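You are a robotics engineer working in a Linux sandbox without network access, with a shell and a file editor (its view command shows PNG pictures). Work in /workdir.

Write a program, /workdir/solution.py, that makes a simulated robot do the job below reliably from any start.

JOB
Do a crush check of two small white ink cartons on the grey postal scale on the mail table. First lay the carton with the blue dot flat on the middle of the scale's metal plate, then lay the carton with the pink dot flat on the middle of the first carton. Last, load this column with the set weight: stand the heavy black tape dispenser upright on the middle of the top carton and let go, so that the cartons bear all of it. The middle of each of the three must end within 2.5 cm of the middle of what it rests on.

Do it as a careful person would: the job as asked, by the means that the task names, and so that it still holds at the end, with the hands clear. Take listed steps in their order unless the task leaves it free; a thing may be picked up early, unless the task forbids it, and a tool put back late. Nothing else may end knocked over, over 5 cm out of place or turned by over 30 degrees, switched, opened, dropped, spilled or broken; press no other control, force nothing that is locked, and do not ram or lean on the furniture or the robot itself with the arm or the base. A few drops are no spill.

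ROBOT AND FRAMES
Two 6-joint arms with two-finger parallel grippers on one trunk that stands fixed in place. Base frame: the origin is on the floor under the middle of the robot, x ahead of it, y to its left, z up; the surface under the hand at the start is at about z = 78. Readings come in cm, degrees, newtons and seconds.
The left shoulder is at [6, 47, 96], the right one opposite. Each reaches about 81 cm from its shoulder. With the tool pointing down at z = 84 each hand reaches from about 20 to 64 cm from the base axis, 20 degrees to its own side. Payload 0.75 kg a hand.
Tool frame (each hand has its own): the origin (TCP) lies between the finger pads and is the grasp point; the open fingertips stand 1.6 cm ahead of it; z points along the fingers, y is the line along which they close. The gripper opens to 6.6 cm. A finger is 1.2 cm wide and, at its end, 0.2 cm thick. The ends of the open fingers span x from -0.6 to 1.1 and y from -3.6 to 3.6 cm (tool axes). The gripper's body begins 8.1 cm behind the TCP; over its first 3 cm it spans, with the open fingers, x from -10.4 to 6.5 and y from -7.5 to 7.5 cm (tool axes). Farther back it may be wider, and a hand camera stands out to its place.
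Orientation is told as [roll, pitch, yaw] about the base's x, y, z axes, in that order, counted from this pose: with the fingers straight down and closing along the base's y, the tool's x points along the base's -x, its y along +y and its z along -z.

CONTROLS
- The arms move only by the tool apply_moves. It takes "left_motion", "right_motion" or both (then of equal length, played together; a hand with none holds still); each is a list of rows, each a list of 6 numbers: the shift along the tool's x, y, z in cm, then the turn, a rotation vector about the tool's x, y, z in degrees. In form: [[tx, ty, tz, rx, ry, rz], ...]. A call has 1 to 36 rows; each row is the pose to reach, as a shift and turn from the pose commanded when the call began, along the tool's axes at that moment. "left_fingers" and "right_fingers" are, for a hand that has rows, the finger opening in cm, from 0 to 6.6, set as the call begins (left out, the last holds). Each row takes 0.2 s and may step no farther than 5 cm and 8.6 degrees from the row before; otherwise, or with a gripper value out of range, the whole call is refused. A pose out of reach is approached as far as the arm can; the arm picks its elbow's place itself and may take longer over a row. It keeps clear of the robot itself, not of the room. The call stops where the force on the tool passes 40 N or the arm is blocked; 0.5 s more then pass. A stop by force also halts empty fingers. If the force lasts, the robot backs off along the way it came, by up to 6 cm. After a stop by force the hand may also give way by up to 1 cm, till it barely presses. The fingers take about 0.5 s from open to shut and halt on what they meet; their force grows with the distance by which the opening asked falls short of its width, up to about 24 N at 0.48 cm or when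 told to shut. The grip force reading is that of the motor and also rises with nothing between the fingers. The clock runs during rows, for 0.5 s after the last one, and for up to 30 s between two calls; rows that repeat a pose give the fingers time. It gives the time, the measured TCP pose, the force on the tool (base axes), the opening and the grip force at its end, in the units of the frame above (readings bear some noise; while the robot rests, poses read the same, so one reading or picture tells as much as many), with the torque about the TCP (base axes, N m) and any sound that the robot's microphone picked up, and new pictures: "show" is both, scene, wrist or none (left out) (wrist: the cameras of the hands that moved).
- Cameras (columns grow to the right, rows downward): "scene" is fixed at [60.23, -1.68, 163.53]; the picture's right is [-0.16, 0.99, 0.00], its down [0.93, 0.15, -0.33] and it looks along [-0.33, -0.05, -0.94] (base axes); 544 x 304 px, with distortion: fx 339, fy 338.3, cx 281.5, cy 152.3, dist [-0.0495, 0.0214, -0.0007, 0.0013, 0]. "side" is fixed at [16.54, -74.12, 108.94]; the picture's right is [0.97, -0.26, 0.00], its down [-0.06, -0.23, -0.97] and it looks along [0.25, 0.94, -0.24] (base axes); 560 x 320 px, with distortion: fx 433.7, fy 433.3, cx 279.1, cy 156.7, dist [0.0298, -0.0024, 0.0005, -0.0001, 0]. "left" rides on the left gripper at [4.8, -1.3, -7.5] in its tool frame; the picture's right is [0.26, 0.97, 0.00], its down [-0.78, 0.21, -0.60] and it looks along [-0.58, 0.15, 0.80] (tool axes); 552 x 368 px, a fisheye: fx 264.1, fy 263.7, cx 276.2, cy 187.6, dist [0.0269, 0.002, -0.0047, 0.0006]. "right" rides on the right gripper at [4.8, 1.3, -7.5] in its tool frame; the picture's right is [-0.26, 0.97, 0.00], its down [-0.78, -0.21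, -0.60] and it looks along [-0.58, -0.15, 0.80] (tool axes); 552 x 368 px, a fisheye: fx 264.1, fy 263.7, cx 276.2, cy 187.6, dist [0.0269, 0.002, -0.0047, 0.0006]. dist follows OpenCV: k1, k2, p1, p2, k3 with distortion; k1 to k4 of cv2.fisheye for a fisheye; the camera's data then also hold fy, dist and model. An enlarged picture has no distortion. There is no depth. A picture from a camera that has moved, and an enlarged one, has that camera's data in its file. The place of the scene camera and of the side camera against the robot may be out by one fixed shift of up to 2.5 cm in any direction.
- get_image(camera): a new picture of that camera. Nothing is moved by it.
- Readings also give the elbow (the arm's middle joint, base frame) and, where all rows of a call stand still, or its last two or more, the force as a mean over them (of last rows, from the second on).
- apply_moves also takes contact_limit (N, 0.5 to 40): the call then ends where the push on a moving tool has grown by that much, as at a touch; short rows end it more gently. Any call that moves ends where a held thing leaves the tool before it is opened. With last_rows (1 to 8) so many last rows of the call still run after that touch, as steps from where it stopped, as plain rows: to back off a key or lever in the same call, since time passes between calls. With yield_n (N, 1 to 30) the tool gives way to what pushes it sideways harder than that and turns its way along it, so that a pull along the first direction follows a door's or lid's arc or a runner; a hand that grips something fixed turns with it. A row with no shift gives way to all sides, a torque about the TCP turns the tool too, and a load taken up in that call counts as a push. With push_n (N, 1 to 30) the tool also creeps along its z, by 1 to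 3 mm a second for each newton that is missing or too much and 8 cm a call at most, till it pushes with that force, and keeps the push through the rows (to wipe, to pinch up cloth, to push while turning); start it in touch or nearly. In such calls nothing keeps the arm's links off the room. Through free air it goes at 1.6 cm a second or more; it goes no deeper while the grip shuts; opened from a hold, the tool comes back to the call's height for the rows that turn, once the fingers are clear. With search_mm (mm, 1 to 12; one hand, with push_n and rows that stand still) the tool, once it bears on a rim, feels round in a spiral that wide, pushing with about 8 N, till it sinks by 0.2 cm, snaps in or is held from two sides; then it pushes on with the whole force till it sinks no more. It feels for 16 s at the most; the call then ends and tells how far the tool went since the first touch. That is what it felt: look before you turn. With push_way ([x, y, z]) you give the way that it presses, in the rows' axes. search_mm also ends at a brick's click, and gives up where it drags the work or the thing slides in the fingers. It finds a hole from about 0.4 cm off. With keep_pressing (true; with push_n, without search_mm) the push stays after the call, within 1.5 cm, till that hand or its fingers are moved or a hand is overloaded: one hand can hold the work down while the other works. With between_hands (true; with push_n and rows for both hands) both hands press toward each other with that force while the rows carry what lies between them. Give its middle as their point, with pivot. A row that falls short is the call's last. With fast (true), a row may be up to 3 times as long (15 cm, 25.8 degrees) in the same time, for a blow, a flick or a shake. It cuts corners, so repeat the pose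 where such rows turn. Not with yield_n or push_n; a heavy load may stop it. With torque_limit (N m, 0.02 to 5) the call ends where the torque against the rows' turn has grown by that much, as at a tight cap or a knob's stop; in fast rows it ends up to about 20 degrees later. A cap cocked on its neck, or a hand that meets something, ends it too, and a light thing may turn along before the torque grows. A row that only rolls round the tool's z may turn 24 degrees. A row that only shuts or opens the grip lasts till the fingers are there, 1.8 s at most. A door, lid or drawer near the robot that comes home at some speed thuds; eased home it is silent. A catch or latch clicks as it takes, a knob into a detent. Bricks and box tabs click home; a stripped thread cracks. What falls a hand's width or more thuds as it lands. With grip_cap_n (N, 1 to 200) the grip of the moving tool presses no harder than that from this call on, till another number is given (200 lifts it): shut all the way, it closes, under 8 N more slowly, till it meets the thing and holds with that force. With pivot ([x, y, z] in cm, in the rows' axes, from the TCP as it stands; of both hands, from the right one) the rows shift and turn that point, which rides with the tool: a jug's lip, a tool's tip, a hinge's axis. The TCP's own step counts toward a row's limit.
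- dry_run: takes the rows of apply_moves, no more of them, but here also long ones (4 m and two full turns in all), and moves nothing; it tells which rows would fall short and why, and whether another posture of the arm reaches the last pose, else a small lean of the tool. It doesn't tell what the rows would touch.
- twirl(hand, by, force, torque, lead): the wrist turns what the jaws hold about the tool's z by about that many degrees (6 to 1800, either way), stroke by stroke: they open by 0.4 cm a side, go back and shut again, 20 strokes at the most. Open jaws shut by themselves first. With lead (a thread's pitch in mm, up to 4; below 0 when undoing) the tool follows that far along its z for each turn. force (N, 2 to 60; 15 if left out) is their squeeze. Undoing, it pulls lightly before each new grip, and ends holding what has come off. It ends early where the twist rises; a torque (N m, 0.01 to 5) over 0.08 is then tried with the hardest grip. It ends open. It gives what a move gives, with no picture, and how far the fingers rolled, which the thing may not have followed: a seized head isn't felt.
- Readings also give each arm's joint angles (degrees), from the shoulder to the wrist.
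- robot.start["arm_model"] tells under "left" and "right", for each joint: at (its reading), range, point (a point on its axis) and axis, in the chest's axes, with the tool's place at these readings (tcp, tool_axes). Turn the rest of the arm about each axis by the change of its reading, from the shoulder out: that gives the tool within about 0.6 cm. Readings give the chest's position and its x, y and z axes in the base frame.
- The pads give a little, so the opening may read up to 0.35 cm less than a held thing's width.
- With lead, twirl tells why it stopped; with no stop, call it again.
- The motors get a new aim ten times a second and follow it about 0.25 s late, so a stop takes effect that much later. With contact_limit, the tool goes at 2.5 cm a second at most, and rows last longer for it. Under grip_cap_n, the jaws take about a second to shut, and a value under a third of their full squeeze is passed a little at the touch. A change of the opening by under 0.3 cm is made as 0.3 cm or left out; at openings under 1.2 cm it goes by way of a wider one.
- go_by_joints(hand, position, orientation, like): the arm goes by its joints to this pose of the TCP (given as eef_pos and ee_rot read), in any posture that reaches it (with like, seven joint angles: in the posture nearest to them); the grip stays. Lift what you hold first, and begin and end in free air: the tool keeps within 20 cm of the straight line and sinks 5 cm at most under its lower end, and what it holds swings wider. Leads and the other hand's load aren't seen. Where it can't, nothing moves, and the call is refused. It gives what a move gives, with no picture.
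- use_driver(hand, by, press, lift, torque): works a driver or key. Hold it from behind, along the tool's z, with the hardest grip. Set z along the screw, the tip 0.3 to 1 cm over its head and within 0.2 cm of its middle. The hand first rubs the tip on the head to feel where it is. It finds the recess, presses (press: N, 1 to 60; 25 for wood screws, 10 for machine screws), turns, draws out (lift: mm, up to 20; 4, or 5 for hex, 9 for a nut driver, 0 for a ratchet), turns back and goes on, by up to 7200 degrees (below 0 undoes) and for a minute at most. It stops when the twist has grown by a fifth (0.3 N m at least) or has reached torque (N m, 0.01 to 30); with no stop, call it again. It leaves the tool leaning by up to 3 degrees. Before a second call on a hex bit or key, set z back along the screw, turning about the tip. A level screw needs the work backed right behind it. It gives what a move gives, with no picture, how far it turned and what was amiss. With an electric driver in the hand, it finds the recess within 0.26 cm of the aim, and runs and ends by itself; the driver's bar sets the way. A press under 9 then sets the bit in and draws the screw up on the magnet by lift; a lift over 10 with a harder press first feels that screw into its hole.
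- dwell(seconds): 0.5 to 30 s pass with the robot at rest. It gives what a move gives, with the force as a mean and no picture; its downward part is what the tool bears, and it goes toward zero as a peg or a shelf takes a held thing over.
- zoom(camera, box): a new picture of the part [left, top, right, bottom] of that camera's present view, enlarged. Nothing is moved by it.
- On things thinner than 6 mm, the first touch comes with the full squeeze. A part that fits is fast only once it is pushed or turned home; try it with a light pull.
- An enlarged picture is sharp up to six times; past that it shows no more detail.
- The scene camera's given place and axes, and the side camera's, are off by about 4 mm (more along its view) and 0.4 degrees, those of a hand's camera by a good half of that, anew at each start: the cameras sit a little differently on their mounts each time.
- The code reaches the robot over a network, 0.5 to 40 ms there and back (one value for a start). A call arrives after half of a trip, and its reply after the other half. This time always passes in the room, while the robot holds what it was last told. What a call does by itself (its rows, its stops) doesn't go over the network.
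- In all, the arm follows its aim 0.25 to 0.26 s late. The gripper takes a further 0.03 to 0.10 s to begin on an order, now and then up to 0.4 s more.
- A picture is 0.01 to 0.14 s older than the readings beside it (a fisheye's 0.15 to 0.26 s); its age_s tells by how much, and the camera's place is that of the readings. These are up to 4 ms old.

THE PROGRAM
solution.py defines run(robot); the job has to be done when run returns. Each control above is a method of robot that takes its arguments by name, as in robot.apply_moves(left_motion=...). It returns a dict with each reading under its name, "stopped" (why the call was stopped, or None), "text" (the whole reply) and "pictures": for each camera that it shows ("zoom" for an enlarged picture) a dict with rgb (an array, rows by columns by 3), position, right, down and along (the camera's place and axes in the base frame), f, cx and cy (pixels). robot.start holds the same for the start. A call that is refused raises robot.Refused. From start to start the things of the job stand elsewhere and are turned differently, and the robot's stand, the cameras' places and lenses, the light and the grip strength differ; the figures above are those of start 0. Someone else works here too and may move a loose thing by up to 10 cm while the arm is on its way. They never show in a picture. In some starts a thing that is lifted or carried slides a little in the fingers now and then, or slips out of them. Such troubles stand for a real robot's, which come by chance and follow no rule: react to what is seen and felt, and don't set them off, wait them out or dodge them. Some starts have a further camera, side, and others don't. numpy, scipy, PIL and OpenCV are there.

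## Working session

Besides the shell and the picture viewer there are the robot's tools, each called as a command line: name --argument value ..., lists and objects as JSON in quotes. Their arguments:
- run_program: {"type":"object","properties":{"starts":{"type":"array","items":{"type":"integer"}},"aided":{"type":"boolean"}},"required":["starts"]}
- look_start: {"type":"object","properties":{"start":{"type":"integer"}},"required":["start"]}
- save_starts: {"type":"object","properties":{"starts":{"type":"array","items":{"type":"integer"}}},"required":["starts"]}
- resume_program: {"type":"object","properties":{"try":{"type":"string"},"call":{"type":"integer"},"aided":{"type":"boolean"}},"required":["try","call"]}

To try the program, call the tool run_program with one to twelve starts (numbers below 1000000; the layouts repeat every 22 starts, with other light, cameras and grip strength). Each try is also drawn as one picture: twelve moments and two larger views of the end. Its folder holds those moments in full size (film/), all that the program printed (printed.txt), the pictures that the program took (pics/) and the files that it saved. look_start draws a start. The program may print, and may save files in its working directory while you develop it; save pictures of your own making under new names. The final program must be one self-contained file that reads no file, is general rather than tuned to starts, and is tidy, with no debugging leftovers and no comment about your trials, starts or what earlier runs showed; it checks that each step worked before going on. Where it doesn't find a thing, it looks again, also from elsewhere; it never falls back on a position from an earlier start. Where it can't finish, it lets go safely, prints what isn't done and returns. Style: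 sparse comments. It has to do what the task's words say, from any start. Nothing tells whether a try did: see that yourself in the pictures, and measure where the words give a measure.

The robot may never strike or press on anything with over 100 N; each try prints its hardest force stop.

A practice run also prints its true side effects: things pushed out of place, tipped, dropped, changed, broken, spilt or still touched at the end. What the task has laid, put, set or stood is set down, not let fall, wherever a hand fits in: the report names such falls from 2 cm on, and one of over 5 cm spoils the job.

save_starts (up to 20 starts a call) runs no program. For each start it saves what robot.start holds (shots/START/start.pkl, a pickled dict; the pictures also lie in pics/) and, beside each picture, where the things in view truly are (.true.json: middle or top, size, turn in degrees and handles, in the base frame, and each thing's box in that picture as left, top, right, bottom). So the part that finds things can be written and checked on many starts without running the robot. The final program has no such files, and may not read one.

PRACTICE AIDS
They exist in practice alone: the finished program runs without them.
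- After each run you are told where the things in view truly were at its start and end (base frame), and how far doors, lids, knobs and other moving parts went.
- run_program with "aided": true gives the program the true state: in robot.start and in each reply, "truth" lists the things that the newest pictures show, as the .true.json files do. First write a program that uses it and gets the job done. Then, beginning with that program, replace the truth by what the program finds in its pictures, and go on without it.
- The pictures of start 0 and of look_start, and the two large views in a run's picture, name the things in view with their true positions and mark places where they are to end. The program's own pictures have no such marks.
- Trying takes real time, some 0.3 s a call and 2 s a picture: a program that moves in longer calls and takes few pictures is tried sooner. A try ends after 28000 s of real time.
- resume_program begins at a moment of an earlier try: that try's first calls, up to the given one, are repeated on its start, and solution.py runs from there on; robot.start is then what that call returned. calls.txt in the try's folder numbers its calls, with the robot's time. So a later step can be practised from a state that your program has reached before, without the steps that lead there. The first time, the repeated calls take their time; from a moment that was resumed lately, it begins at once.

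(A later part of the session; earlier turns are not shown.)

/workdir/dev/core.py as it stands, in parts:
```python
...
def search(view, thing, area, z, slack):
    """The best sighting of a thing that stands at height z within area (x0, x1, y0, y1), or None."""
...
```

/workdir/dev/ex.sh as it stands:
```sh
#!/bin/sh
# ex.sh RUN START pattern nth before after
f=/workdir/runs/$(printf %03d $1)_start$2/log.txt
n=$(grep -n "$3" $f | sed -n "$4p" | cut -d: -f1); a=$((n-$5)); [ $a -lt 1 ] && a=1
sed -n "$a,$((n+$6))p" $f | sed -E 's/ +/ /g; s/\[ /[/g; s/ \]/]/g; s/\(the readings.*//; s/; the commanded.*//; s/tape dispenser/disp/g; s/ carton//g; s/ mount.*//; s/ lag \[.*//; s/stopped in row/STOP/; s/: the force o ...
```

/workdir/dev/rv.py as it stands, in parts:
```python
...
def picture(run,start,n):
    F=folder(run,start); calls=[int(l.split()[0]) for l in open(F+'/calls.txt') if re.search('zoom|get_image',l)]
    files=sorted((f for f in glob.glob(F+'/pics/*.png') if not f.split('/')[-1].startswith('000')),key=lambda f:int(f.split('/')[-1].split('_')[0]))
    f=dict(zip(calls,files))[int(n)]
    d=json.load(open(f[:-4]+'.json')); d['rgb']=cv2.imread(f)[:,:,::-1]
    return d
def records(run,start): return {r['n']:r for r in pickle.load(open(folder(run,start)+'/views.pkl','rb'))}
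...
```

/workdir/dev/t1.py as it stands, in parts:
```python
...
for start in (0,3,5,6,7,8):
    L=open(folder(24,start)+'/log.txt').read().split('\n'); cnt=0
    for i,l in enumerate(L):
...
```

```bash
cd /workdir/dev; ./ex.sh 30 115 "." 1 0 175
```

```text
SURVEY
 #1 0.9s l 0r [27.89 8.18 108.73] F[-10.7 19.1 -12.1] o6.60 d56 
 #2 4.4s l 15r [24.98 44.99 104.4] F[11.5 -2.6 6.1] o6.60 d34 
 #3 5.2s r 0r [40.81 -26.44 98.34] F[-11.6 -6.9 -4.6] o6.60 d47 
 #4 8.1s r 12r [24.99 -45.1 104.34] F[10. 3.5 3.9] o6.60 d34 
 #5 zoom 'scene'
 #6 zoom 'scene'
 #7 zoom 'scene'
 search scale z78.0: (39.5,-9.0,77.4 y90 t0.2) m0.55 r0.69 s0.99 TRUE(51.0,12.0,78.0 y0 t0)@7
 search scale z78.0: (50.8,10.3,79.4 y-0 t0.2) m1.00 r0.98 s1.00 TRUE(51.0,12.0,78.0 y0 t0)@7
 search scale z78.0: (50.8,10.3,79.4 y-0 t0.2) m1.00 r0.99 s1.00 TRUE(51.0,12.0,78.0 y0 t0)@7
 search blue z78.0: (36.6,-4.8,78.7 y0 t0.2) m1.00 r1.00 s1.00 TRUE(36.8,-3.2,78.0 y0 t0)@7
 search blue z78.0: (36.5,-4.8,78.7 y0 t0.1) m1.00 r1.00 s1.00 TRUE(36.8,-3.2,78.0 y0 t0)@7
 search blue z78.0: (36.5,-4.8,78.7 y0 t0.1) m1.00 r1.00 s1.00 TRUE(36.8,-3.2,78.0 y0 t0)@7
 search pink z78.0: (55.4,-6.5,78.8 y0 t0.0) m1.00 r0.91 s1.00 TRUE(55.4,-4.9,78.0 y0 t0)@7
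 search pink z78.0: (55.3,-6.5,78.8 y0 t0.1) m1.00 r1.00 s1.00 TRUE(55.4,-4.9,78.0 y0 t0)@7
 search pink z78.0: (55.3,-6.5,78.8 y0 t0.1) m1.00 r1.00 s1.00 TRUE(55.4,-4.9,78.0 y0 t0)@7
 search disp z78.0: (43.1,-20.9,77.8 y0 t0.1) m1.00 r1.00 s1.00 TRUE(43.2,-19.1,78.0 y0 t0)@7
 search disp z78.0: (43.1,-20.9,78.0 y0 t0.5) m1.00 r0.83 s1.00 TRUE(43.2,-19.1,78.0 y0 t0)@7
 search disp z78.0: (43.1,-20.9,78.2 y-0 t0.6) m1.00 r0.89 s0.80 TRUE(43.2,-19.1,78.0 y0 t0)@7
FIND_PLATE
 #8 20.8s l 19r [38.06 10.3 95.68] F[1.9 -0.5 6.] o6.60 d53 
 #9 get_image 'left'}
 search scale z78.0: (51.4,13.0,77.7 y-1 t2.9) m0.86 r0.97 s0.83 TRUE(51.0,12.0,78.0 y0 t0)@9
 error left [-2.9 0.48 0.62] -> (51.2,12.2,77.4 y-0 t0.0)
APPROACH
plan stack blue left x-2.0 z0.6 p20 h0 c0.5 from (36.9,-2.8,78.0 y0 t0.0) to (51.2,12.2,81.8 y-38 t0.0)
 #10 24.2s l 13r [32.21 -2.85 87.64] F[0.8 -3.4 6.3] o6.60 d56 
 #11 get_image 'left'}
 search blue z78.0: (37.5,-3.0,78.0 y0 t0.5) m1.00 r0.88 s1.00 TRUE(36.8,-3.2,78.0 y0 t0)@11
 error left [-2.45 0.6 0.6] -> (37.4,-2.9,78.0 y0 t0.0)
 fit scale: (51.9,12.2,77.9 y0 t1.0) m0.00 r0.98 s0.55 TRUE(51.0,12.0,78.0 y0 t0)@11
 fit scale: (52.0,12.3,77.9 y0 t1.1) m0.00 r0.98 s0.55 TRUE(51.0,12.0,78.0 y0 t0)@11
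 fit scale: (51.9,12.3,77.9 y0 t1.0) m0.00 r0.98 s0.55 TRUE(51.0,12.0,78.0 y0 t0)@11
 fit pink: (56.2,-4.6,78.2 y-0 t0.8) m1.00 r1.00 s1.00 TRUE(55.4,-4.9,78.0 y0 t0)@11
 fit disp: (44.0,-19.0,78.1 y-1 t0.0) m0.00 r0.95 s0.34 TRUE(43.2,-19.1,78.0 y0 t0)@11
plan stack blue left x-2.0 z0.6 p20 h0 c0.5 from (37.4,-2.9,78.0 y0 t0.0) to (51.9,12.2,82.3 y-37 t0.0)
PRINT stack: blue, left hand
TAKE
LINE_UP
 #12 27.1s l 9r [35.58 -2.64 83.13] F[1.7 -4.5 4.9] o6.60 d56 
 #13 zoom 'left'
 best blue: (37.3,-2.9,78.0 y0 t0.8) m1.00 r1.00 t1.0 s1.00 TRUE(36.8,-3.2,78.0 y0 t0)@13
 error left [-1.8 1.04 0.74] -> (37.2,-2.9,78.0 y0 t0.0)
 #14 28.3s l 3r [34.96 -2.86 82.38] F[8.9 -19.1 -2.5] o6.60 d56 
 #15 29.8s l 5r [34.95 -2.83 80.99] F[1.5 -2.8 5.4] o6.60 d55 
 #16 31.2s l 4r [34.96 -2.86 80.08] F[1.9 -3.1 4.8] o6.60 d55 
 fingers 0
 #17 32.9s l 5r [34.98 -2.85 80.04] F[-2.4 5. 5.6] o5.78 d55 
LIFT
 #18 34.4s l 5r [34.93 -2.86 80.74] F[-1.6 4.9 -7.1] o5.78 d56 
 #19 35.7s l 4r [35.11 -3.18 81.71] F[7.7 -19.6 -6.2] o5.78 d56 
 #20 get_image 'left'}
 best blue: (37.7,-3.2,79.6 y-0 t0.5) m1.00 r0.98 t1.0 s0.82 TRUE(37.0,-3.5,79.7 y0 t0)@20
 load True moved [-0.27 0. 0.15] [0. -0.37 0.]
SET_DOWN
 #21 38.5s l 8r [35.08 -3.35 86.2] F[-0.4 1.3 -8.2] o5.81 d56 
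 #22 41.8s l 14r [37.6 1.86 87.34] F[8.2 -22.6 -1.9] o5.81 d50 
CHECK_SUPPORT
 #23 zoom 'scene'
 search scale z77.4: (24.8,13.3,77.2 y139 t0.1) m0.66 r0.45 s0.95 TRUE(51.0,12.0,78.0 y0 t0)@23
 #24 48.5s l 13r [49.26 14.04 87.41] F[-15.3 7.6 0.6] o5.81 d49 
 #25 get_image 'left'}
 best blue: (51.4,12.6,85.0 y-37 t1.4) m0.10 r0.64 t0.3 s0.85 TRUE(50.6,12.8,82.8 y-38 t49)@25
 best blue: (50.5,12.9,84.9 y-38 t14.8) m0.18 r0.65 t0.0 s0.81 TRUE(50.6,12.8,82.8 y-38 t49)@25
 #26 zoom 'left'
 best blue: (51.3,12.5,85.0 y-38 t0.8) m0.20 r0.73 t0.2 s0.86 TRUE(50.6,12.8,82.8 y-38 t49)@26
 best blue: (50.8,12.8,84.3 y-36 t10.7) m0.29 r0.74 t0.3 s0.86 TRUE(50.6,12.8,82.8 y-38 t49)@26
 load False moved [0. 0. 0.] [0. 0. 0.]
 #27 51.2s l 6r [49.17 13.56 86.3] F[1. -2.7 7.3] o5.81 d49 
 #28 52.3s l 3r [49.27 13.78 85.75] F[-7.2 2.4 2.8] o5.81 d49 
 #29 53.5s l 3r [49.31 13.84 85.59] F[-2.2 -2.9 9.7] o5.81 d49 
 #30 54.6s l 3r [49.33 13.81 85.55] F[-4.7 4.4 12.8] o5.81 d48 
 #31 55.7s l 3r [49.33 13.77 85.5] F[-4.7 4.1 20.7] o5.81 d48 
 touch True 1.53 miss [-0.67 0.1 -1.39]
 #32 get_image 'left'}
 best blue: (51.3,12.5,83.4 y-36 t2.9) m0.11 r0.67 t0.3 s0.84 TRUE(50.7,12.5,80.9 y-38 t47)@32
 best blue: (52.2,11.6,83.7 y-38 t14.2) m0.20 r0.66 t0.3 s0.85 TRUE(50.7,12.5,80.9 y-38 t47)@32
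 #33 zoom 'left'
 best blue: (51.4,12.5,83.3 y-36 t3.8) m0.25 r0.67 t0.1 s0.87 TRUE(50.7,12.5,80.9 y-38 t47)@33
 best blue: (51.1,12.4,83.0 y-37 t10.3) m0.23 r0.68 t0.1 s0.87 TRUE(50.7,12.5,80.9 y-38 t47)@33
 load False moved [0. 0. 0.] [0. 0. 0.]
 #34 57.4s l 1r [49.31 13.71 85.37] F[2.7 -2. 1.4] o5.81 d48 
 fingers 6.6
 #35 59.3s l 5r [49.33 13.73 85.38] F[2.8 -2.3 0.6] o6.60 d48 
 #36 61.6s l 9r [49.21 13.82 87.43] F[0.6 -0.6 -9.4] o6.60 d49 
 #37 63.4s l 6r [47.79 14.99 93.61] F[16. -12.7 -0.1] o6.60 d49 
 #38 get_image 'left'}
 search blue z81.8: (59.0,0.2,82.3 y61 t1.9) m0.48 r0.73 s0.66 TRUE(49.5,11.1,79.5 y-39 t34)@38
 search blue z80.6: None TRUE(49.5,11.1,79.5 y-39 t34)@38
 search blue z78.0: None TRUE(49.5,11.1,79.5 y-39 t34)@38
 search blue z82.8: (49.8,11.9,79.2 y140 t34.2) m1.00 r1.00 s0.93 TRUE(49.5,11.1,79.5 y-39 t34)@38
 error left [-1.8 1.04 0.74] -> (49.8,11.9,79.2 y-40 t34.2)
 fit scale: (52.0,12.5,77.6 y-0 t0.0) m0.00 r0.50 s0.35 TRUE(59.8,25.8,78.0 y-1 t0)@38
 fit scale: (52.7,12.4,77.7 y-2 t0.3) m0.00 r0.40 s0.35 TRUE(59.8,25.8,78.0 y-1 t0)@38
 fit scale: (51.7,13.0,77.4 y1 t0.1) m0.00 r0.53 s0.37 TRUE(59.8,25.8,78.0 y-1 t0)@38
 fit pink: (56.2,-4.6,78.2 y-0 t0.0) m0.00 r0.00 s0.00 TRUE(55.4,-4.9,78.0 y0 t0)@38
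APPROACH
plan relay pink right x-2.0 z0.6 p28 h0 c3.3 from (56.2,-4.6,78.2 y-0 t0.0) to (35.7,-5.8,78.0 y-30 t0.0)
 #39 68.8s l 16r [25. 45.08 104.82] F[10.1 -3.1 4.8] o6.60 d34 
 #40 74.5s r 26r [49.68 -4.51 87.03] F[1.4 1.7 5.5] o6.60 d56 
 #41 get_image 'right'}
 search pink z78.0: (55.4,-4.8,77.8 y-2 t1.6) m1.00 r0.83 s1.00 TRUE(55.4,-4.9,78.0 y0 t0)@41
 search pink z79.2: (55.3,-4.8,77.8 y-2 t1.7) m1.00 r0.83 s1.00 TRUE(55.4,-4.9,78.0 y0 t0)@41
 error right [-1.52 -0.62 2.1] -> (55.5,-4.8,77.9 y-0 t0.0)
 fit scale: (51.2,12.8,77.5 y-0 t0.1) m0.00 r0.45 s0.12 TRUE(59.8,25.8,78.0 y-1 t0)@41
 fit scale: (51.7,12.0,77.4 y-0 t0.0) m0.00 r0.29 s0.12 TRUE(59.8,25.8,78.0 y-1 t0)@41
 fit scale: (51.2,13.6,77.5 y-0 t0.1) m0.00 r0.61 s0.13 TRUE(59.8,25.8,78.0 y-1 t0)@41
 fit blue: (49.9,11.9,79.5 y-38 t34.3) m1.00 r0.85 s0.40 TRUE(49.5,11.1,79.5 y-39 t34)@41
 fit disp: (43.0,-18.8,78.0 y2 t0.5) m1.00 r0.80 s0.49 TRUE(43.2,-19.1,78.0 y0 t0)@41
plan relay pink right x-1.0 z0.6 p28 h0 c2.8 from (55.5,-4.8,77.9 y-0 t0.0) to (35.7,-5.8,78.0 y-30 t0.0)
PRINT relay: pink, right hand
TAKE
LINE_UP
 #42 80.1s r 9r [53.96 -5.01 82.5] F[3.2 5. 4.7] o6.60 d57 
 #43 zoom 'right'
 best pink: (55.4,-4.9,77.9 y-0 t0.3) m1.00 r0.97 t1.0 s1.00 TRUE(55.4,-4.9,78.0 y0 t0)@43
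 error right [-1.51 -0.35 2.11] -> (55.4,-4.9,77.9 y-0 t0.0)
 #44 81.7s r 5r [53.94 -5.07 80.67] F[-4.2 -4.3 4.7] o6.60 d57 
 #45 83.0s r 4r [54.1 -4.8 80.04] F[4.8 4.3 3.9] o6.60 d57 
 fingers 0
 #46 84.8s r 5r [54.07 -4.81 80.01] F[-10.6 -13.7 5.] o5.76 d57 
LIFT
 #47 86.3s r 5r [54. -4.64 81.1] F[-7.2 -8.7 -5.3] o5.76 d57 
 #48 87.6s r 4r [54.22 -4.61 81.19] F[14.4 17.3 -6.3] o5.76 d57 
 #49 get_image 'right'}
 best pink: (55.7,-4.7,79.1 y0 t0.5) m1.00 r1.00 t1.0 s0.84 TRUE(55.6,-4.7,79.1 y0 t1)@49
 load True moved [-0.24 0. 0.05] [0. -0.73 0.]
SET_DOWN
 #50 89.3s r 5r [54.28 -4.61 82.78] F[-2.5 -2.7 -7.9] o5.76 d58 
 #51 92.7s r 14r [34.58 -4.98 83.26] F[9. 16.7 -6.5] o5.76 d51 
 #52 get_image 'right'}
 best pink: (35.9,-5.9,81.1 y-31 t0.3) m1.00 r0.92 t1.0 s0.84 TRUE(35.8,-5.7,81.3 y-30 t1)@52
 load True moved [-0.12 0. 0.15] [0. -0.11 0.]
 #53 94.5s r 6r [34.34 -4.73 81.75] F[-0.4 0.5 4.1] o5.76 d158 
 #54 95.6s r 3r [34.27 -5.14 81.34] F[-0.4 -3.9 3.7] o5.76 d51 
 #55 96.7s r 3r [34.2 -4.9 81.01] F[0.8 1.4 4.7] o5.76 d51 
 #56 97.8s r 3r [34.29 -4.83 80.55] F[-0.9 1.7 4.1] o5.76 d51 
 #57 99.0s r 3r [34.31 -5.01 80.03] F[-3.7 -7.2 3.5] o5.76 d51 
 #58 100.1s r 3r [34.35 -4.89 79.95] F[0.5 1.9 6.3] o5.76 d158 
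 #59 101.2s r 3r [34.38 -4.86 79.88] F[-1.7 2.7 11.5] o5.78 d158 
 touch True -0.30 miss [0.11 0.15 0.28]
 #60 101.9s r 1r [34.39 -4.85 79.89] F[-2.7 -6.8 0.] o5.78 d158 
 fingers 6.6
 #61 103.7s r 5r [34.4 -4.83 79.91] F[-2.8 -5.4 0.1] o6.60 d158 
 #62 106.0s r 9r [34.3 -4.87 82.16] F[-0.2 -0.7 -8.4] o6.60 d51 
APPROACH
PRINT no way to take the blue
RECOVER
 #63 108.8s r 11r [34.3 -4.83 88.14] F[-0.7 -1.6 -7.5] o6.60 d158 
SURVEY
 #64 113.6s r 21r [25.18 -45.02 105.1] F[9.7 3.3 5.6] o6.60 d35 
 #65 zoom 'scene'
 #66 zoom 'scene'
 #67 zoom 'scene'
 search blue z78.0: (49.5,11.7,78.3 y-39 t0.1) m0.83 r0.86 s0.87 TRUE(49.5,11.1,79.5 y-39 t34)@67
 search blue z78.0: (49.4,11.8,78.2 y-39 t0.1) m0.92 r0.80 s1.00 TRUE(49.5,11.1,79.5 y-39 t34)@67
 search blue z78.0: (49.5,11.7,78.2 y-39 t0.2) m1.00 r0.83 s1.00 TRUE(49.5,11.1,79.5 y-39 t34)@67
 search pink z78.0: (35.8,-5.3,78.8 y-30 t0.1) m1.00 r1.00 s1.00 TRUE(35.6,-5.5,78.0 y-30 t0)@67
 search pink z78.0: (35.8,-5.2,78.7 y-30 t0.1) m1.00 r1.00 s1.00 TRUE(35.6,-5.5,78.0 y-30 t0)@67
 search pink z78.0: (35.8,-5.2,78.7 y-30 t0.1) m1.00 r1.00 s1.00 TRUE(35.6,-5.5,78.0 y-30 t0)@67
 search disp z78.0: (43.5,-19.0,77.8 y0 t0.1) m1.00 r0.98 s1.00 TRUE(43.2,-19.1,78.0 y0 t0)@67
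 search disp z78.0: (43.5,-19.0,77.9 y0 t0.6) m1.00 r0.87 s1.00 TRUE(43.2,-19.1,78.0 y0 t0)@67
 search disp z78.0: (43.6,-19.0,78.4 y-0 t0.7) m1.00 r0.82 s0.88 TRUE(43.2,-19.1,78.0 y0 t0)@67
APPROACH
plan stack blue left x0.0 z1.0 p20 h0 c1.3 from (49.4,10.6,81.8 y-39 t0.0) to (51.2,12.2,81.8 y-38 t0.0)
 #68 121.8s l 22r [45.77 13.37 92.41] F[0.3 0.2 6.4] o6.60 d48 
 #69 get_image 'left'}
 search blue z81.8: None TRUE(49.5,11.1,79.5 y-39 t34)@69
 search blue z80.4: None TRUE(49.5,11.1,79.5 y-39 t34)@69
 search blue z78.0: None TRUE(49.5,11.1,79.5 y-39 t34)@69
 search blue z82.8: (49.9,12.0,79.1 y140 t34.5) m1.00 r1.00 s1.00 TRUE(49.5,11.1,79.5 y-39 t34)@69
 error left [-1.8 1.04 0.74] -> (49.9,12.0,79.1 y-40 t34.5)
 fit scale: (52.1,12.8,77.5 y0 t0.1) m0.00 r0.52 s0.39 TRUE(59.8,25.8,78.0 y-1 t0)@69
 fit scale: (52.4,12.7,77.5 y-1 t0.1) m0.00 r0.55 s0.42 TRUE(59.8,25.8,78.0 y-1 t0)@69
 fit scale: (51.5,12.8,77.6 y0 t0.0) m0.00 r0.39 s0.38 TRUE(59.8,25.8,78.0 y-1 t0)@69
```

View /workdir/runs/030_start115/film.png

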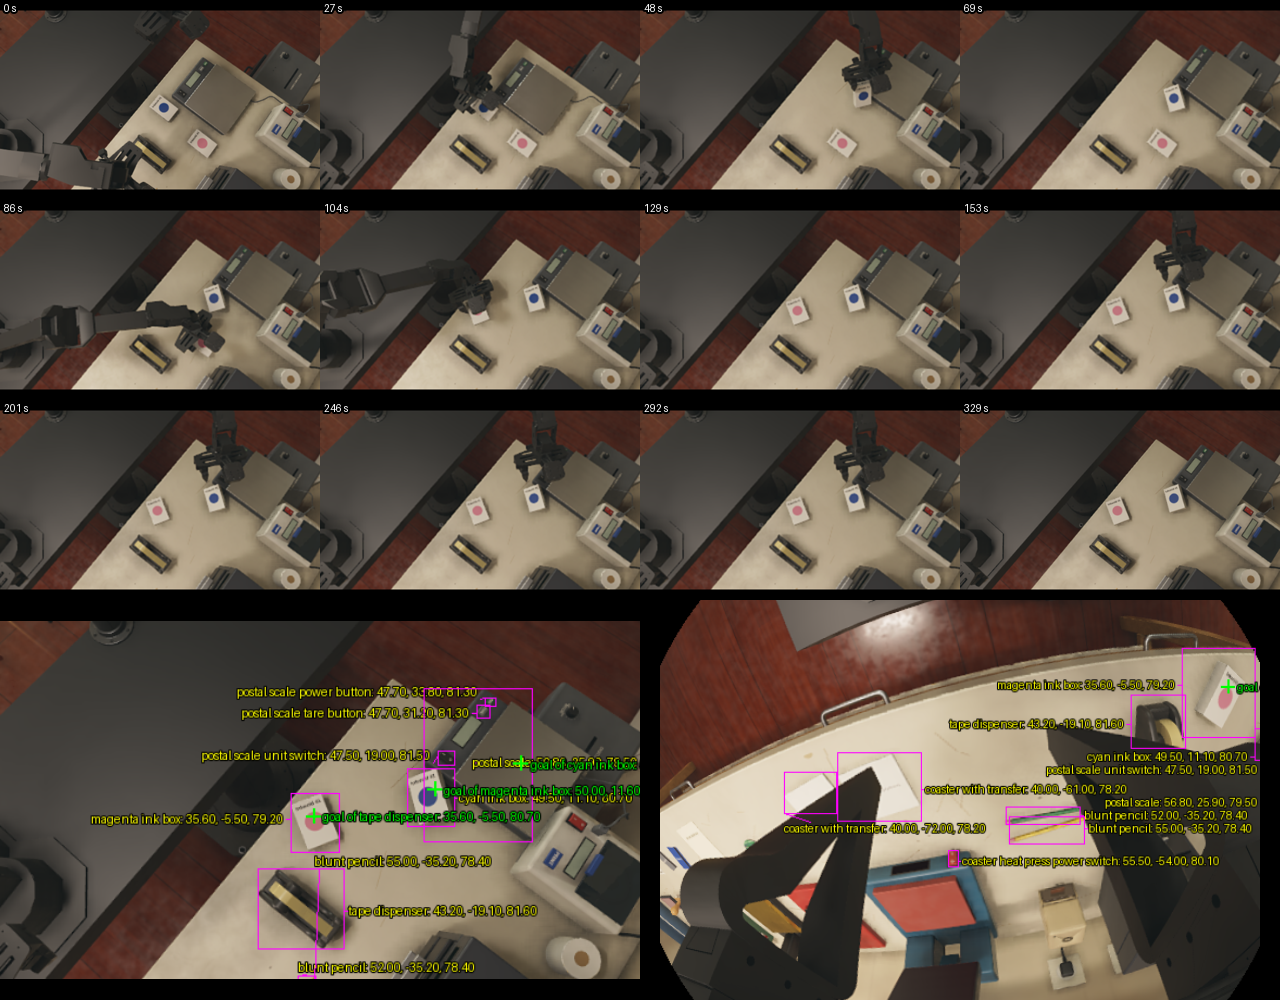

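```bash
cd /workdir/dev; cat rv.py; cat wrap.py; sed -n 15,30p ../runs/030_start115/calls.txt | cut -c1-220; ls ../runs/030_start115/pics | head -30
```

```text
"""rebuild the views of a run: rv.view(run,start,call) -> View, record"""
from util import *
import re,os
def folder(run,start): return f'/workdir/runs/{int(run):03d}_start{start}'
def picture(run,start,n):
    F=folder(run,start); calls=[int(l.split()[0]) for l in open(F+'/calls.txt') if re.search('zoom|get_image',l)]
    files=sorted((f for f in glob.glob(F+'/pics/*.png') if not f.split('/')[-1].startswith('000')),key=lambda f:int(f.split('/')[-1].split('_')[0]))
    f=dict(zip(calls,files))[int(n)]
    d=json.load(open(f[:-4]+'.json')); d['rgb']=cv2.imread(f)[:,:,::-1]
    return d
def records(run,start): return {r['n']:r for r in pickle.load(open(folder(run,start)+'/views.pkl','rb'))}
def view(run,start,n):
    r=records(run,start)[int(n)]; v=View(picture(run,start,n),near=True); v.axes,v.position=r['axes'],r['position']
    v.hide_fingers(r['tool'],r['opening'])
    return v,r
def bgr(v,k=1): return cv2.resize(np.clip(v.rgb[:,:,::-1],0,255).astype(np.uint8),None,fx=k,fy=k,interpolation=cv2.INTER_CUBIC)
def marked(v,th,T,k=1,gamma=1):
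    im=bgr(v,k)
    if gamma!=1: im=(255*(im/255.)**gamma).astype(np.uint8)
    close=max(1.0,.07*v.pixels_per_cm(T[:3,3])); tr=Trace(v,th,T,3*close)
    if len(tr.points)<1: return im
    o,c=tr.nearest(3*close); good=(abs(o)<close)&(c>.01)
    for p,n,g in zip(tr.pixels,tr.names,good):
        cv2.circle(im,(int(((p[0]+.5)*k-.5)*16),int(((p[1]+.5)*k-.5)*16)),30 if g else 24,(0,255,0) if g else (0,0,255),-1,cv2.LINE_AA,4)
    return im
TH={'blue carton':things()['blue'],'pink carton':things()['pink'],'tape dispenser':things()['disp'],'scale':things()['scale']}
"""dev wrapper: logs what the core does, next to the truth where there is any"""
import sys,time,pickle,traceback,builtins
import numpy as np, core
from core import *
from util import tpose
np.set_printoptions(precision=2,suppress=True,linewidth=200)
TN={'blue carton':'cyan ink box','pink carton':'magenta ink box','tape dispenser':'tape dispenser','scale':'postal scale pan'}
LOG=[None]; ST={'n':0,'truth':{}, 'depth':0,'t':0}
def log(*a): print(*a,file=LOG[0],flush=True)
def ps(T): return 'None' if T is None else f"({T[0,3]:.1f},{T[1,3]:.1f},{T[2,3]:.1f} y{yaw_of(T):.0f} t{tilt_of(T):.1f})"
def tr(name):
    t=ST['truth'].get(TN.get(name))
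    if not t: return ''
    T=tpose(t); return f" TRUE({T[0,3]:.1f},{T[1,3]:.1f},{T[2,3]:.1f} y{yaw_of(T):.0f} t{t.get('tilt',0)})@{t['_n']}"
def hook(owner,name,after=None,before=None):
    f=getattr(owner,name)
    def g(*a,**k):
        if before: before(*a,**k)
        r=f(*a,**k)
        if after: after(r,*a,**k)
        return r
    setattr(owner,name,g)
def called(r,link,name,**k):
    ST['n']+=1; ST['t']=link.now['time']
    for t in r.get('truth',[]) or []: t['_n']=ST['n']; ST['truth'][t['name']]=t
    side='left' if 'left_motion' in k or k.get('hand')=='left' or k.get('camera')=='left' else 'right'
    if name in('zoom','get_image'): log(f"  #{ST['n']} {name} {k}"); return
    n=link.now
    log(f"  #{ST['n']} {n['time']:.1f}s {side[0]} {len(k.get(side+'_motion',[]))}r {np.array(n[side+'_eef_pos'])} F{np.array(n[side+'_ft_force'])} o{n[side+'_opening']:.2f} d{REACH-[a for a in JOB[0].arms if a.side==side][0].spare(tool_pose(n[side+'_eef_pos'],n[side+'_ee_rot'])):.0f}",r['stopped'] or '', *[l for l in r['text'].split('\n') if 'sound' in l.lower() or 'hear' in l.lower() or 'as far' in l])
def searching(*a,**k): ST['depth']+=1
def searched(r,view,thing,area,z,*a,**k):
    ST['depth']-=1
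    log(f"    search {thing.name} z{z:.1f}:",'None' if r is None else f"{ps(r.pose)} m{r.mark:.2f} r{r.rim:.2f} s{r.shown:.2f}",tr(thing.name))
def fitted(r,view,thing,*a,**k):
    if ST['depth']==0 and getattr(thing,'name','') in TN: log(f"    fit {thing.name}: {ps(r.pose)} m{r.mark:.2f} r{r.rim:.2f} s{r.shown:.2f}",tr(thing.name))
def bestfitted(r,view,thing,*a,**k):
    ST['depth']-=1
    if ST['depth']==0: log(f"    best {thing.name}:",'None' if r is None else f"{ps(r.pose)} m{r.mark:.2f} r{r.rim:.2f} t{r.tint:.1f} s{r.shown:.2f}",tr(thing.name))
def planned(m,job,*a):
    T=m.grip; tip=apply(T,TIP)
    log(f"plan {m.kind} {m.thing.name} {m.arm.side} x{tip[0]:.1f} z{tip[2]:.1f} p{np.degrees(np.arccos(-T[2,2])):.0f} h{yaw_of(T@TOOL_DOWN):.0f} c{m.cost:.1f} from {ps(m.thing.pose)} to {ps(m.goal)}")
VIEWS=[]
def looked(v,arm,*a):
    VIEWS.append(dict(n=ST['n'],side=arm.side,tool=arm.tool,axes=v.axes,position=v.position,opening=arm.read('opening'),load=arm.load and arm.load.name,held=arm.held,truth=dict(ST['truth']),poses={t.name:t.pose for t in JOB[0].room.things}))
JOB=[None]
def install():
    hook(Link,'call',called); hook(core,'search',searched,searching); hook(core,'search_aslant',searched,searching); hook(core,'fit',fitted); hook(core,'best_fit',bestfitted,searching); hook(Job,'plan',planned); hook(Arm,'look',looked)
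    hook(Job,'__init__',lambda r,job,*a: JOB.__setitem__(0,job))
    hook(Arm,'straighten',lambda r,arm,*a: log('    error',arm.side,arm.error[3:],'->',ps(r),'mount',arm.mount[:3,3],f'{arm.mount_quality:.2f}'))
    hook(Job,'measure_load',lambda r,arm,*a: log('    load',r,'moved',(arm.held-ST['held'])[:3,3],turn_of(arm.held@inv(ST['held']))),lambda arm,*a: ST.__setitem__('held',arm.held)); Job.measure_load=staticmethod(Job.measure_load)
    hook(Arm,'touch_down',lambda r,arm,target,*a: log('    touch',r,f'{arm.tool[2,3]-target[2,3]:.2f}','miss',arm.miss(target),'lag',arm.lag.round(1).tolist()))
    hook(Arm,'fingers',None,lambda arm,o,**k: log('  fingers',o))
    for n in ('survey','find_plate','approach','line_up','take','set_down','pull','recover','check_support','lift','put_aside','lower_and_let_go','finish'):
        hook(Job,n,None,lambda *a,n=n,**k: log(n.upper()))
    core.print=lambda *a: (log('PRINT',*a),builtins.print(*a))
def run(robot):
    LOG[0]=open('log.txt','w'); ST.update(n=0,truth={},depth=0); VIEWS.clear()
    if not getattr(core,'_hooked',0): install(); core._hooked=1
    for t in robot.start.get('truth',[]) or []: t['_n']=0; ST['truth'][t['name']]=t
    t0=time.time()
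    try: core.run(robot)
    except Exception: traceback.print_exc(limit=-3); log(traceback.format_exc())
    pickle.dump(VIEWS,open('views.pkl','wb'))
    log(f"real {time.time()-t0:.0f}s"); LOG[0].close()
15 29.8 s apply_moves
16 31.2 s apply_moves
17 32.9 s apply_moves
18 34.4 s apply_moves
19 35.7 s apply_moves
20 35.8 s get_image
21 38.5 s apply_moves
22 41.8 s apply_moves
23 41.8 s zoom
24 48.5 s apply_moves
25 48.5 s get_image
26 49.0 s zoom
27 51.2 s apply_moves
28 52.3 s apply_moves
29 53.5 s apply_moves
30 54.6 s apply_moves
000_left.json
000_left.png
000_right.json
000_right.png
000_scene.json
000_scene.png
000_side.json
000_side.png
006_zoom.json
006_zoom.png
007_zoom.json
007_zoom.png
008_zoom.json
008_zoom.png
011_left.json
011_left.png
013_left.json
013_left.png
016_zoom.json
016_zoom.png
024_left.json
024_left.png
028_zoom.json
028_zoom.png
031_left.json
031_left.png
032_zoom.json
032_zoom.png
039_left.json
039_left.png
```

```bash
cd /workdir/dev; cat > /tmp/v.py <<'E'
from rv import *
ims=[]
for n in (20,23,25,32):
    d=picture(30,115,n); im=d['rgb'][:,:,::-1].copy(); im=cv2.resize(im,(640,int(im.shape[0]*640/im.shape[1])))
    c=np.zeros((480,640,3),np.uint8); h=min(480,im.shape[0]); c[:h]=im[:h]; ims.append(c)
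cv2.imwrite('/tmp/a115.png',np.vstack([np.hstack(ims[:2]),np.hstack(ims[2:])]))
R=records(30,115)
for n in (20,25,26,32):
    t=R[n]['truth']
    for k in ('cyan ink box','postal scale pan'): print(n,k,{a:b for a,b in t[k].items() if a not in('box',)})
E
PYTHONPATH=/workdir/dev python /tmp/v.py
```

```text
Traceback (most recent call last):
  File "/tmp/v.py", line 1, in <module>
    from rv import *
  File "/workdir/dev/rv.py", line 2, in <module>
    from util import *
  File "/workdir/dev/util.py", line 1, in <module>
    import json,glob,pickle,numpy as np,cv2,sys
ModuleNotFoundError: No module named 'cv2'
```

View /tmp/a115.png

```text
The path /tmp/a115.png does not exist. Please provide a valid path.
```

View /tmp/a115.png

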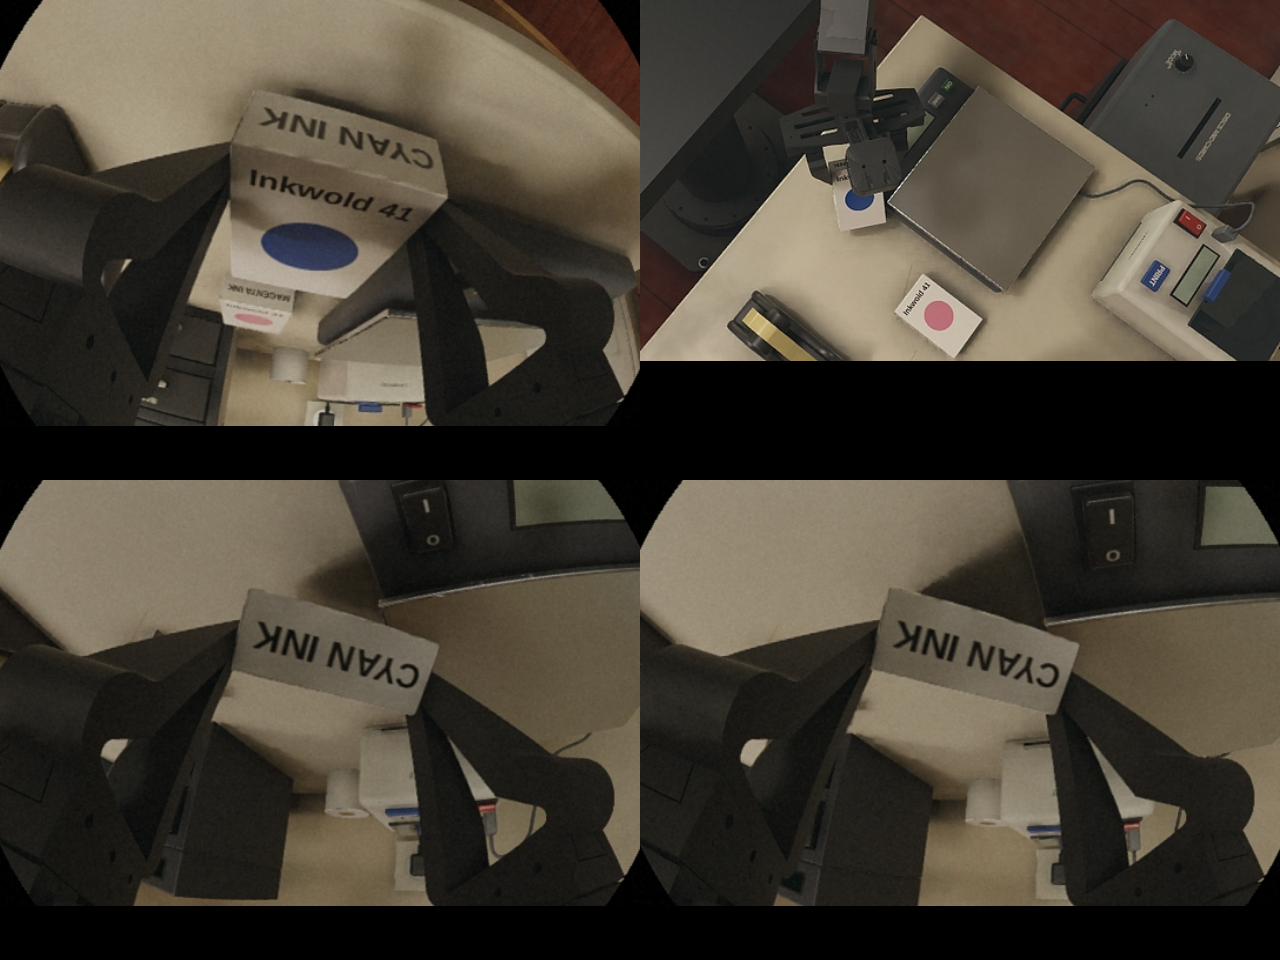

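```bash
cd /workdir/runs; ls | wc -l; ls | head -3; for f in */log.txt; do grep -B1 "load " $f | awk -v f=$f '/best/{b=$0} /load/{print f, b, $0}' ; done | sed -E 's/ +/ /g; s/\[ /[/g; s/tape dispenser/disp/; s/ carton//; s/\/log.txt//' > /tmp/loads.txt; wc -l /tmp/loads.txt; python3 - <<'E'
import re
for l in open('/tmp/loads.txt'):
    m=re.search(r'load (\w+) moved \[(.*?)\] \[(.*?)\]',l)
    if not m: continue
    d=[float(x) for x in m[2].split()]; r=[float(x) for x in m[3].split()]
    t=re.search(r'TRUE\(.*? t(\d+)\)',l)
    if m[1]=='False' or max(map(abs,d))>0.6 or max(map(abs,r))>3 or (t and int(t[1])>4): print(l.strip()[:200])
E
```

```text
88
003_start0
004_start0
005_start0
716 /tmp/loads.txt
011_start1 best disp: (39.7,-1.2,78.1 y3 t2.2) m0.80 r0.87 t1.0 s0.80 TRUE(40.0,-1.7,78.1 y1 t2)@187 load True moved [1.04 -0.22 3.63] [1.01 0.1 -3.13]
011_start4 best pink: (45.3,12.2,85.7 y-30 t4.7) m1.00 r1.00 t1.0 s0.88 TRUE(45.1,11.7,85.8 y-31 t5)@44 load True moved [1.14 -0.26 1.94] [0.84 6. 0.52]
019_start2 best blue: (51.6,17.0,84.6 y-34 t1.4) m1.00 r0.97 t1.0 s0.86 TRUE(51.3,16.7,84.9 y-33 t1)@23 load True moved [0.32 -0.02 0.69] [1.2 2.33 0.5 ]
019_start2 best disp: (38.1,-20.6,79.5 y2 t12.0) m1.00 r0.71 t0.9 s0.53 TRUE(39.2,-20.3,79.7 y-0 t1)@119 load True moved [0.88 0.46 -0.05] [-1.72 11.61 1.44]
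019_start4 best blue: (33.4,1.2,77.9 y-0 t2.3) m0.98 r0.74 t1.0 s0.87 TRUE(33.4,0.8,78.1 y0 t0)@22 load True moved [0.66 0.02 1.66] [2.26 -0.75 -0.26]
019_start4 best disp: (35.4,1.2,80.6 y93 t23.2) m0.85 r0.54 t1.0 s0.58 TRUE(35.8,-0.4,79.2 y89 t4)@102 load True moved [-1.71 0.03 -0.56] [2.11 -24.49 -3.48]
019_start4 best disp: (36.7,-0.3,78.8 y90 t15.6) m0.68 r0.54 t1.0 s0.64 TRUE(36.0,-0.8,79.8 y85 t1)@124 load False moved [0. 0. 0.] [0. 0. 0.]
019_start4 best disp: (37.2,-0.2,79.5 y85 t9.3) m0.61 r0.64 t1.0 s0.67 TRUE(36.2,-0.7,79.8 y83 t0)@146 load False moved [0. 0. 0.] [-0. -0. 0.]
019_start4 best disp: (33.9,0.1,90.9 y90 t1.9) m0.88 r0.68 t1.0 s0.67 TRUE(33.8,-0.1,90.7 y90 t1)@155 load True moved [0.19 0.15 0.66] [-1.38 0.88 0.34]
019_start4 best disp: (38.2,3.8,91.6 y149 t1.3) m0.90 r0.53 t1.0 s0.69 TRUE(37.8,3.9,91.4 y149 t2)@209 load True moved [-0.7 0.12 -0.07] [-0.88 -1.2 0.6 ]
019_start4 best disp: (38.0,4.5,76.7 y150 t16.7) m0.60 r0.50 t0.9 s0.79 TRUE(37.4,3.6,79.6 y149 t0)@239 load False moved [0. 0. 0.] [-0. -0. 0.]
019_start4 best disp: (44.0,10.7,86.7 y149 t16.4) m0.60 r0.56 t1.0 s0.78 TRUE(43.5,9.7,88.9 y148 t1)@241 load False moved [0. 0. 0.] [-0. -0. 0.]
019_start4 best disp: (41.5,13.1,88.8 y148 t11.2) m0.85 r0.58 t0.7 s0.54 TRUE(42.2,12.8,88.9 y148 t1)@245 load False moved [0. 0. 0.] [0. 0. 0.]
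019_start4 best disp: (41.0,13.5,88.8 y148 t1.9) m1.00 r0.76 t1.0 s0.63 TRUE(41.3,13.3,88.8 y149 t2)@349 load True moved [0.2 -0.01 0.69] [0.13 2.02 0.2 ]
019_start4 best disp: (39.3,3.9,78.0 y164 t0.1) m1.00 r0.94 t1.0 s0.67 TRUE(39.4,3.5,78.1 y165 t0)@385 load True moved [0.91 0.12 1.78] [-0.23 0.05 0.61]
023_start0 best disp: (33.1,-2.6,78.8 y-29 t16.0) m0.76 r0.85 t1.0 s0.45 TRUE(33.1,-3.4,80.0 y-32 t0)@132 load True moved [1.27 0.27 0.82] [-1.98 15.68 0.88]
023_start0 best disp: (33.4,-3.7,79.9 y-31 t4.9) m1.00 r0.65 t1.0 s0.50 TRUE(33.3,-3.9,79.4 y-32 t0)@154 load True moved [-1.08 -0.23 0.68] [0.11 -5.17 2.02]
023_start2 best pink: (37.8,-2.3,79.0 y1 t3.6) m1.00 r0.86 t1.0 s0.85 TRUE(37.5,-1.0,79.4 y5 t4)@67 load True moved [0.75 -0.01 0.95] [-1.19 3.7 -0.04]
023_start2 best disp: (35.2,-1.2,77.9 y-41 t0.8) m1.00 r0.96 t1.0 s0.55 TRUE(34.5,-1.9,78.0 y-35 t0)@148 load True moved [2.36 0.01 2.58] [0.24 2.12 3.53]
023_start2 best disp: (36.1,-2.6,79.9 y-41 t16.4) m1.00 r0.69 t1.0 s0.49 TRUE(34.6,-2.3,79.6 y-35 t1)@166 load True moved [-1.18 0.06 0.38] [1.91 -16.84 -0.47]
023_start4 best disp: (50.5,-10.7,79.8 y4 t4.1) m1.00 r0.69 t1.0 s0.37 TRUE(51.0,-11.9,80.3 y-1 t0)@105 load True moved [0.35 0.02 0.78] [-3.44 -0.46 0.91]
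023_start4 best disp: (34.0,3.4,80.4 y-1 t9.3) m1.00 r0.66 t1.0 s0.46 TRUE(33.5,3.1,80.7 y-5 t3)@107 load True moved [-1.19 -0.49 0.24] [-0.54 -9.61 2.1 ]
023_start4 best disp: (32.8,3.2,78.0 y-0 t0.3) m1.00 r0.90 t1.0 s0.77 TRUE(32.9,2.9,78.0 y-3 t0)@129 load True moved [0.53 -0.05 1.85] [-0.62 0.99 0.63]
023_start4 best disp: (32.6,2.1,78.9 y-3 t21.5) m0.65 r0.52 t1.0 s0.37 TRUE(33.2,2.4,79.7 y-3 t0)@148 load False moved [0. 0. 0.] [-0. -0. -0.]
023_start4 best disp: (49.9,21.7,89.9 y-26 t9.9) m1.00 r0.83 t1.0 s0.58 TRUE(50.4,21.1,90.1 y-29 t2)@154 load True moved [0.61 0.21 0.15] [-1.26 9.24 -0.83]
024_start5 best blue: (50.7,12.6,83.5 y-37 t23.2) m1.00 r0.98 t1.0 s0.82 TRUE(50.9,12.3,83.9 y-37 t22)@32 load True moved [0.85 0. 0.67] [0. 22.97 0. ]
024_start5 best disp: (33.8,-4.4,79.2 y-30 t0.2) m0.98 r0.93 t1.0 s0.85 TRUE(33.8,-4.4,79.4 y-29 t1)@117 load True moved [0.06 0. 0.64] [0. -0.14 0. ]
024_start5 best disp: (37.2,-6.0,76.6 y148 t10.6) m0.59 r0.72 t1.0 s0.70 TRUE(33.8,-4.6,79.0 y-29 t1)@139 load False moved [0. 0. 0.] [0. 0. 0.]
024_start6 best pink: (35.9,-8.4,78.8 y-46 t0.8) m1.00 r0.70 t1.0 s0.86 TRUE(35.8,-8.1,79.3 y-46 t1)@310 load False moved [0. 0. 0.] [0. -0. 0.]
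024_start7 best blue: (34.3,-6.0,78.9 y-0 t1.1) m1.00 r1.00 t1.0 s0.88 TRUE(34.3,-5.5,78.5 y0 t1)@20 load True moved [0.36 0. 0.96] [0. -0.74 0. ]
024_start7 best pink: (35.4,-1.3,87.6 y-30 t2.3) m1.00 r0.72 t1.0 s0.88 TRUE(35.4,-1.0,87.3 y-30 t3)@168 load True moved [0.46 0. 1.04] [0. 2.53 0. ]
025_start13 best disp: (34.5,2.4,78.0 y-3 t0.4) m0.97 r1.00 t1.0 s0.68 TRUE(34.8,2.2,78.0 y-4 t0)@53 load True moved [1.06 -0. 2.45] [0. 0.75 0. ]
025_start5 best pink: (33.8,-7.3,81.1 y-30 t12.3) m1.00 r0.86 t1.0 s0.82 TRUE(33.9,-7.2,81.4 y-29 t13)@31 load True moved [0.39 0. 0.7 ] [0. 12.33 0. ]
027_start17 best pink: (35.5,-5.5,80.0 y-16 t3.5) m1.00 r0.92 t1.0 s0.82 TRUE(34.8,-5.2,79.9 y-15 t4)@81 load True moved [-0.03 0. 0.2 ] [0. 3.25 0. ]
027_start17 best pink: (50.8,12.0,86.8 y-38 t1.0) m1.00 r0.86 t1.0 s0.88 TRUE(50.6,11.5,86.8 y-38 t2)@106 load True moved [0.37 0. 0.8 ] [0. 1.27 0. ]
027_start20 best disp: (32.0,-3.1,80.0 y-31 t24.2) m1.00 r0.77 t1.0 s0.48 TRUE(32.9,-3.6,80.0 y-34 t0)@115 load True moved [0.86 0. -0.08] [0. 24.34 0. ]
027_start20 best disp: (52.1,10.9,92.2 y-37 t25.4) m1.00 r0.60 t1.0 s0.77 TRUE(51.0,11.9,90.0 y-43 t2)@144 load False moved [0. 0. 0.] [0. -0. 0.]
028_start103 best pink: (35.6,-5.4,79.4 y-14 t1.6) m1.00 r0.94 t1.0 s0.88 TRUE(35.2,-5.4,79.5 y-13 t1)@72 load True moved [0.4 0. 0.83] [0. 0.36 0. ]
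028_start103 best disp: (34.2,-3.1,77.9 y-32 t0.7) m0.99 r0.79 t1.0 s0.86 TRUE(33.9,-3.0,78.0 y-30 t1)@123 load True moved [0.32 0. 2.98] [0. -0.28 0. ]
028_start104 best pink: (35.9,-6.0,78.5 y-30 t9.5) m1.00 r0.87 t1.0 s0.86 TRUE(36.1,-5.5,78.8 y-31 t10)@97 load True moved [0.72 0. 1.41] [0. 9.52 0. ]
028_start105 best disp: (32.9,-2.6,79.4 y-30 t0.8) m0.99 r0.79 t1.0 s0.87 TRUE(32.7,-2.3,79.3 y-31 t2)@135 load True moved [0.2 0. 0.82] [0. -1.03 0. ]
028_start106 best pink: (39.8,-0.4,81.6 y-0 t3.2) m0.94 r1.00 t1.0 s0.83 TRUE(39.4,-0.7,81.6 y-1 t5)@83 load True moved [-0.01 0. 0.27] [0. 3.68 0. ]
028_start109 best blue: (32.4,-3.4,79.7 y-2 t6.7) m0.77 r0.41 t1.0 s0.84 TRUE(32.4,-3.0,79.6 y0 t0)@19 load False moved [0. 0. 0.] [0. -0. 0.]
028_start110 best disp: (33.5,-4.1,78.6 y-30 t0.4) m1.00 r0.94 t1.0 s0.88 TRUE(33.5,-4.4,78.5 y-31 t2)@119 load True moved [0.27 0. 0.9 ] [0. -0.56 0. ]
028_start17 best disp: (33.8,-1.3,79.4 y-29 t5.4) m1.00 r0.77 t1.0 s0.69 TRUE(33.1,-2.6,79.8 y-31 t0)@145 load True moved [0.02 0. -0.07] [0. 5.37 0. ]
028_start17 best disp: (39.7,1.4,89.7 y-37 t0.5) m0.86 r0.77 t1.0 s0.69 TRUE(38.9,0.4,90.1 y-37 t6)@149 load True moved [0.06 0. 0.01] [0. 0.26 0. ]
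028_start17 best disp: (50.6,12.0,90.8 y-38 t1.0) m0.93 r0.73 t1.0 s0.70 TRUE(50.0,11.1,91.1 y-37 t5)@152 load True moved [0.03 0. 0.01] [0. 0.71 0. ]
030_start115 best blue: (50.8,12.8,84.3 y-36 t10.7) m0.29 r0.74 t0.3 s0.86 TRUE(50.6,12.8,82.8 y-38 t49)@26 load False moved [0. 0. 0.] [0. 0. 0.]
030_start115 best blue: (51.1,12.4,83.0 y-37 t10.3) m0.23 r0.68 t0.1 s0.87 TRUE(50.7,12.5,80.9 y-38 t47)@33 load False moved [0. 0. 0.] [0. 0. 0.]
030_start116 best pink: (38.7,-1.7,80.5 y89 t21.5) m1.00 r0.85 t1.0 s0.84 TRUE(38.5,-2.0,81.1 y-90 t22)@113 load True moved [-0.06 0. 0.02] [0. -0.43 0. ]
030_start118 best pink: (35.5,-7.0,89.4 y-30 t4.1) m1.00 r0.93 t1.0 s0.84 TRUE(35.4,-6.7,89.4 y-30 t4)@74 load True moved [0.12 0. 0.18] [0. 3.85 0. ]
030_start118 best disp: (34.4,-4.1,81.1 y-28 t23.2) m1.00 r0.84 t1.0 s0.81 TRUE(34.3,-2.0,79.5 y-31 t2)@149 load True moved [-1.66 0. -0.54] [0. -23.51 0. ]
030_start118 best disp: (39.9,1.9,89.6 y-40 t26.7) m1.00 r0.62 t1.0 s0.70 TRUE(41.4,2.6,89.8 y-40 t1)@176 load False moved [0. 0. 0.] [0. -0. 0.]
030_start121 best blue: (50.7,17.5,84.4 y-33 t2.3) m1.00 r0.91 t1.0 s0.85 TRUE(50.7,17.1,84.6 y-31 t1)@54 load True moved [0.3 0. 0.66] [0. 1.92 0. ]
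```

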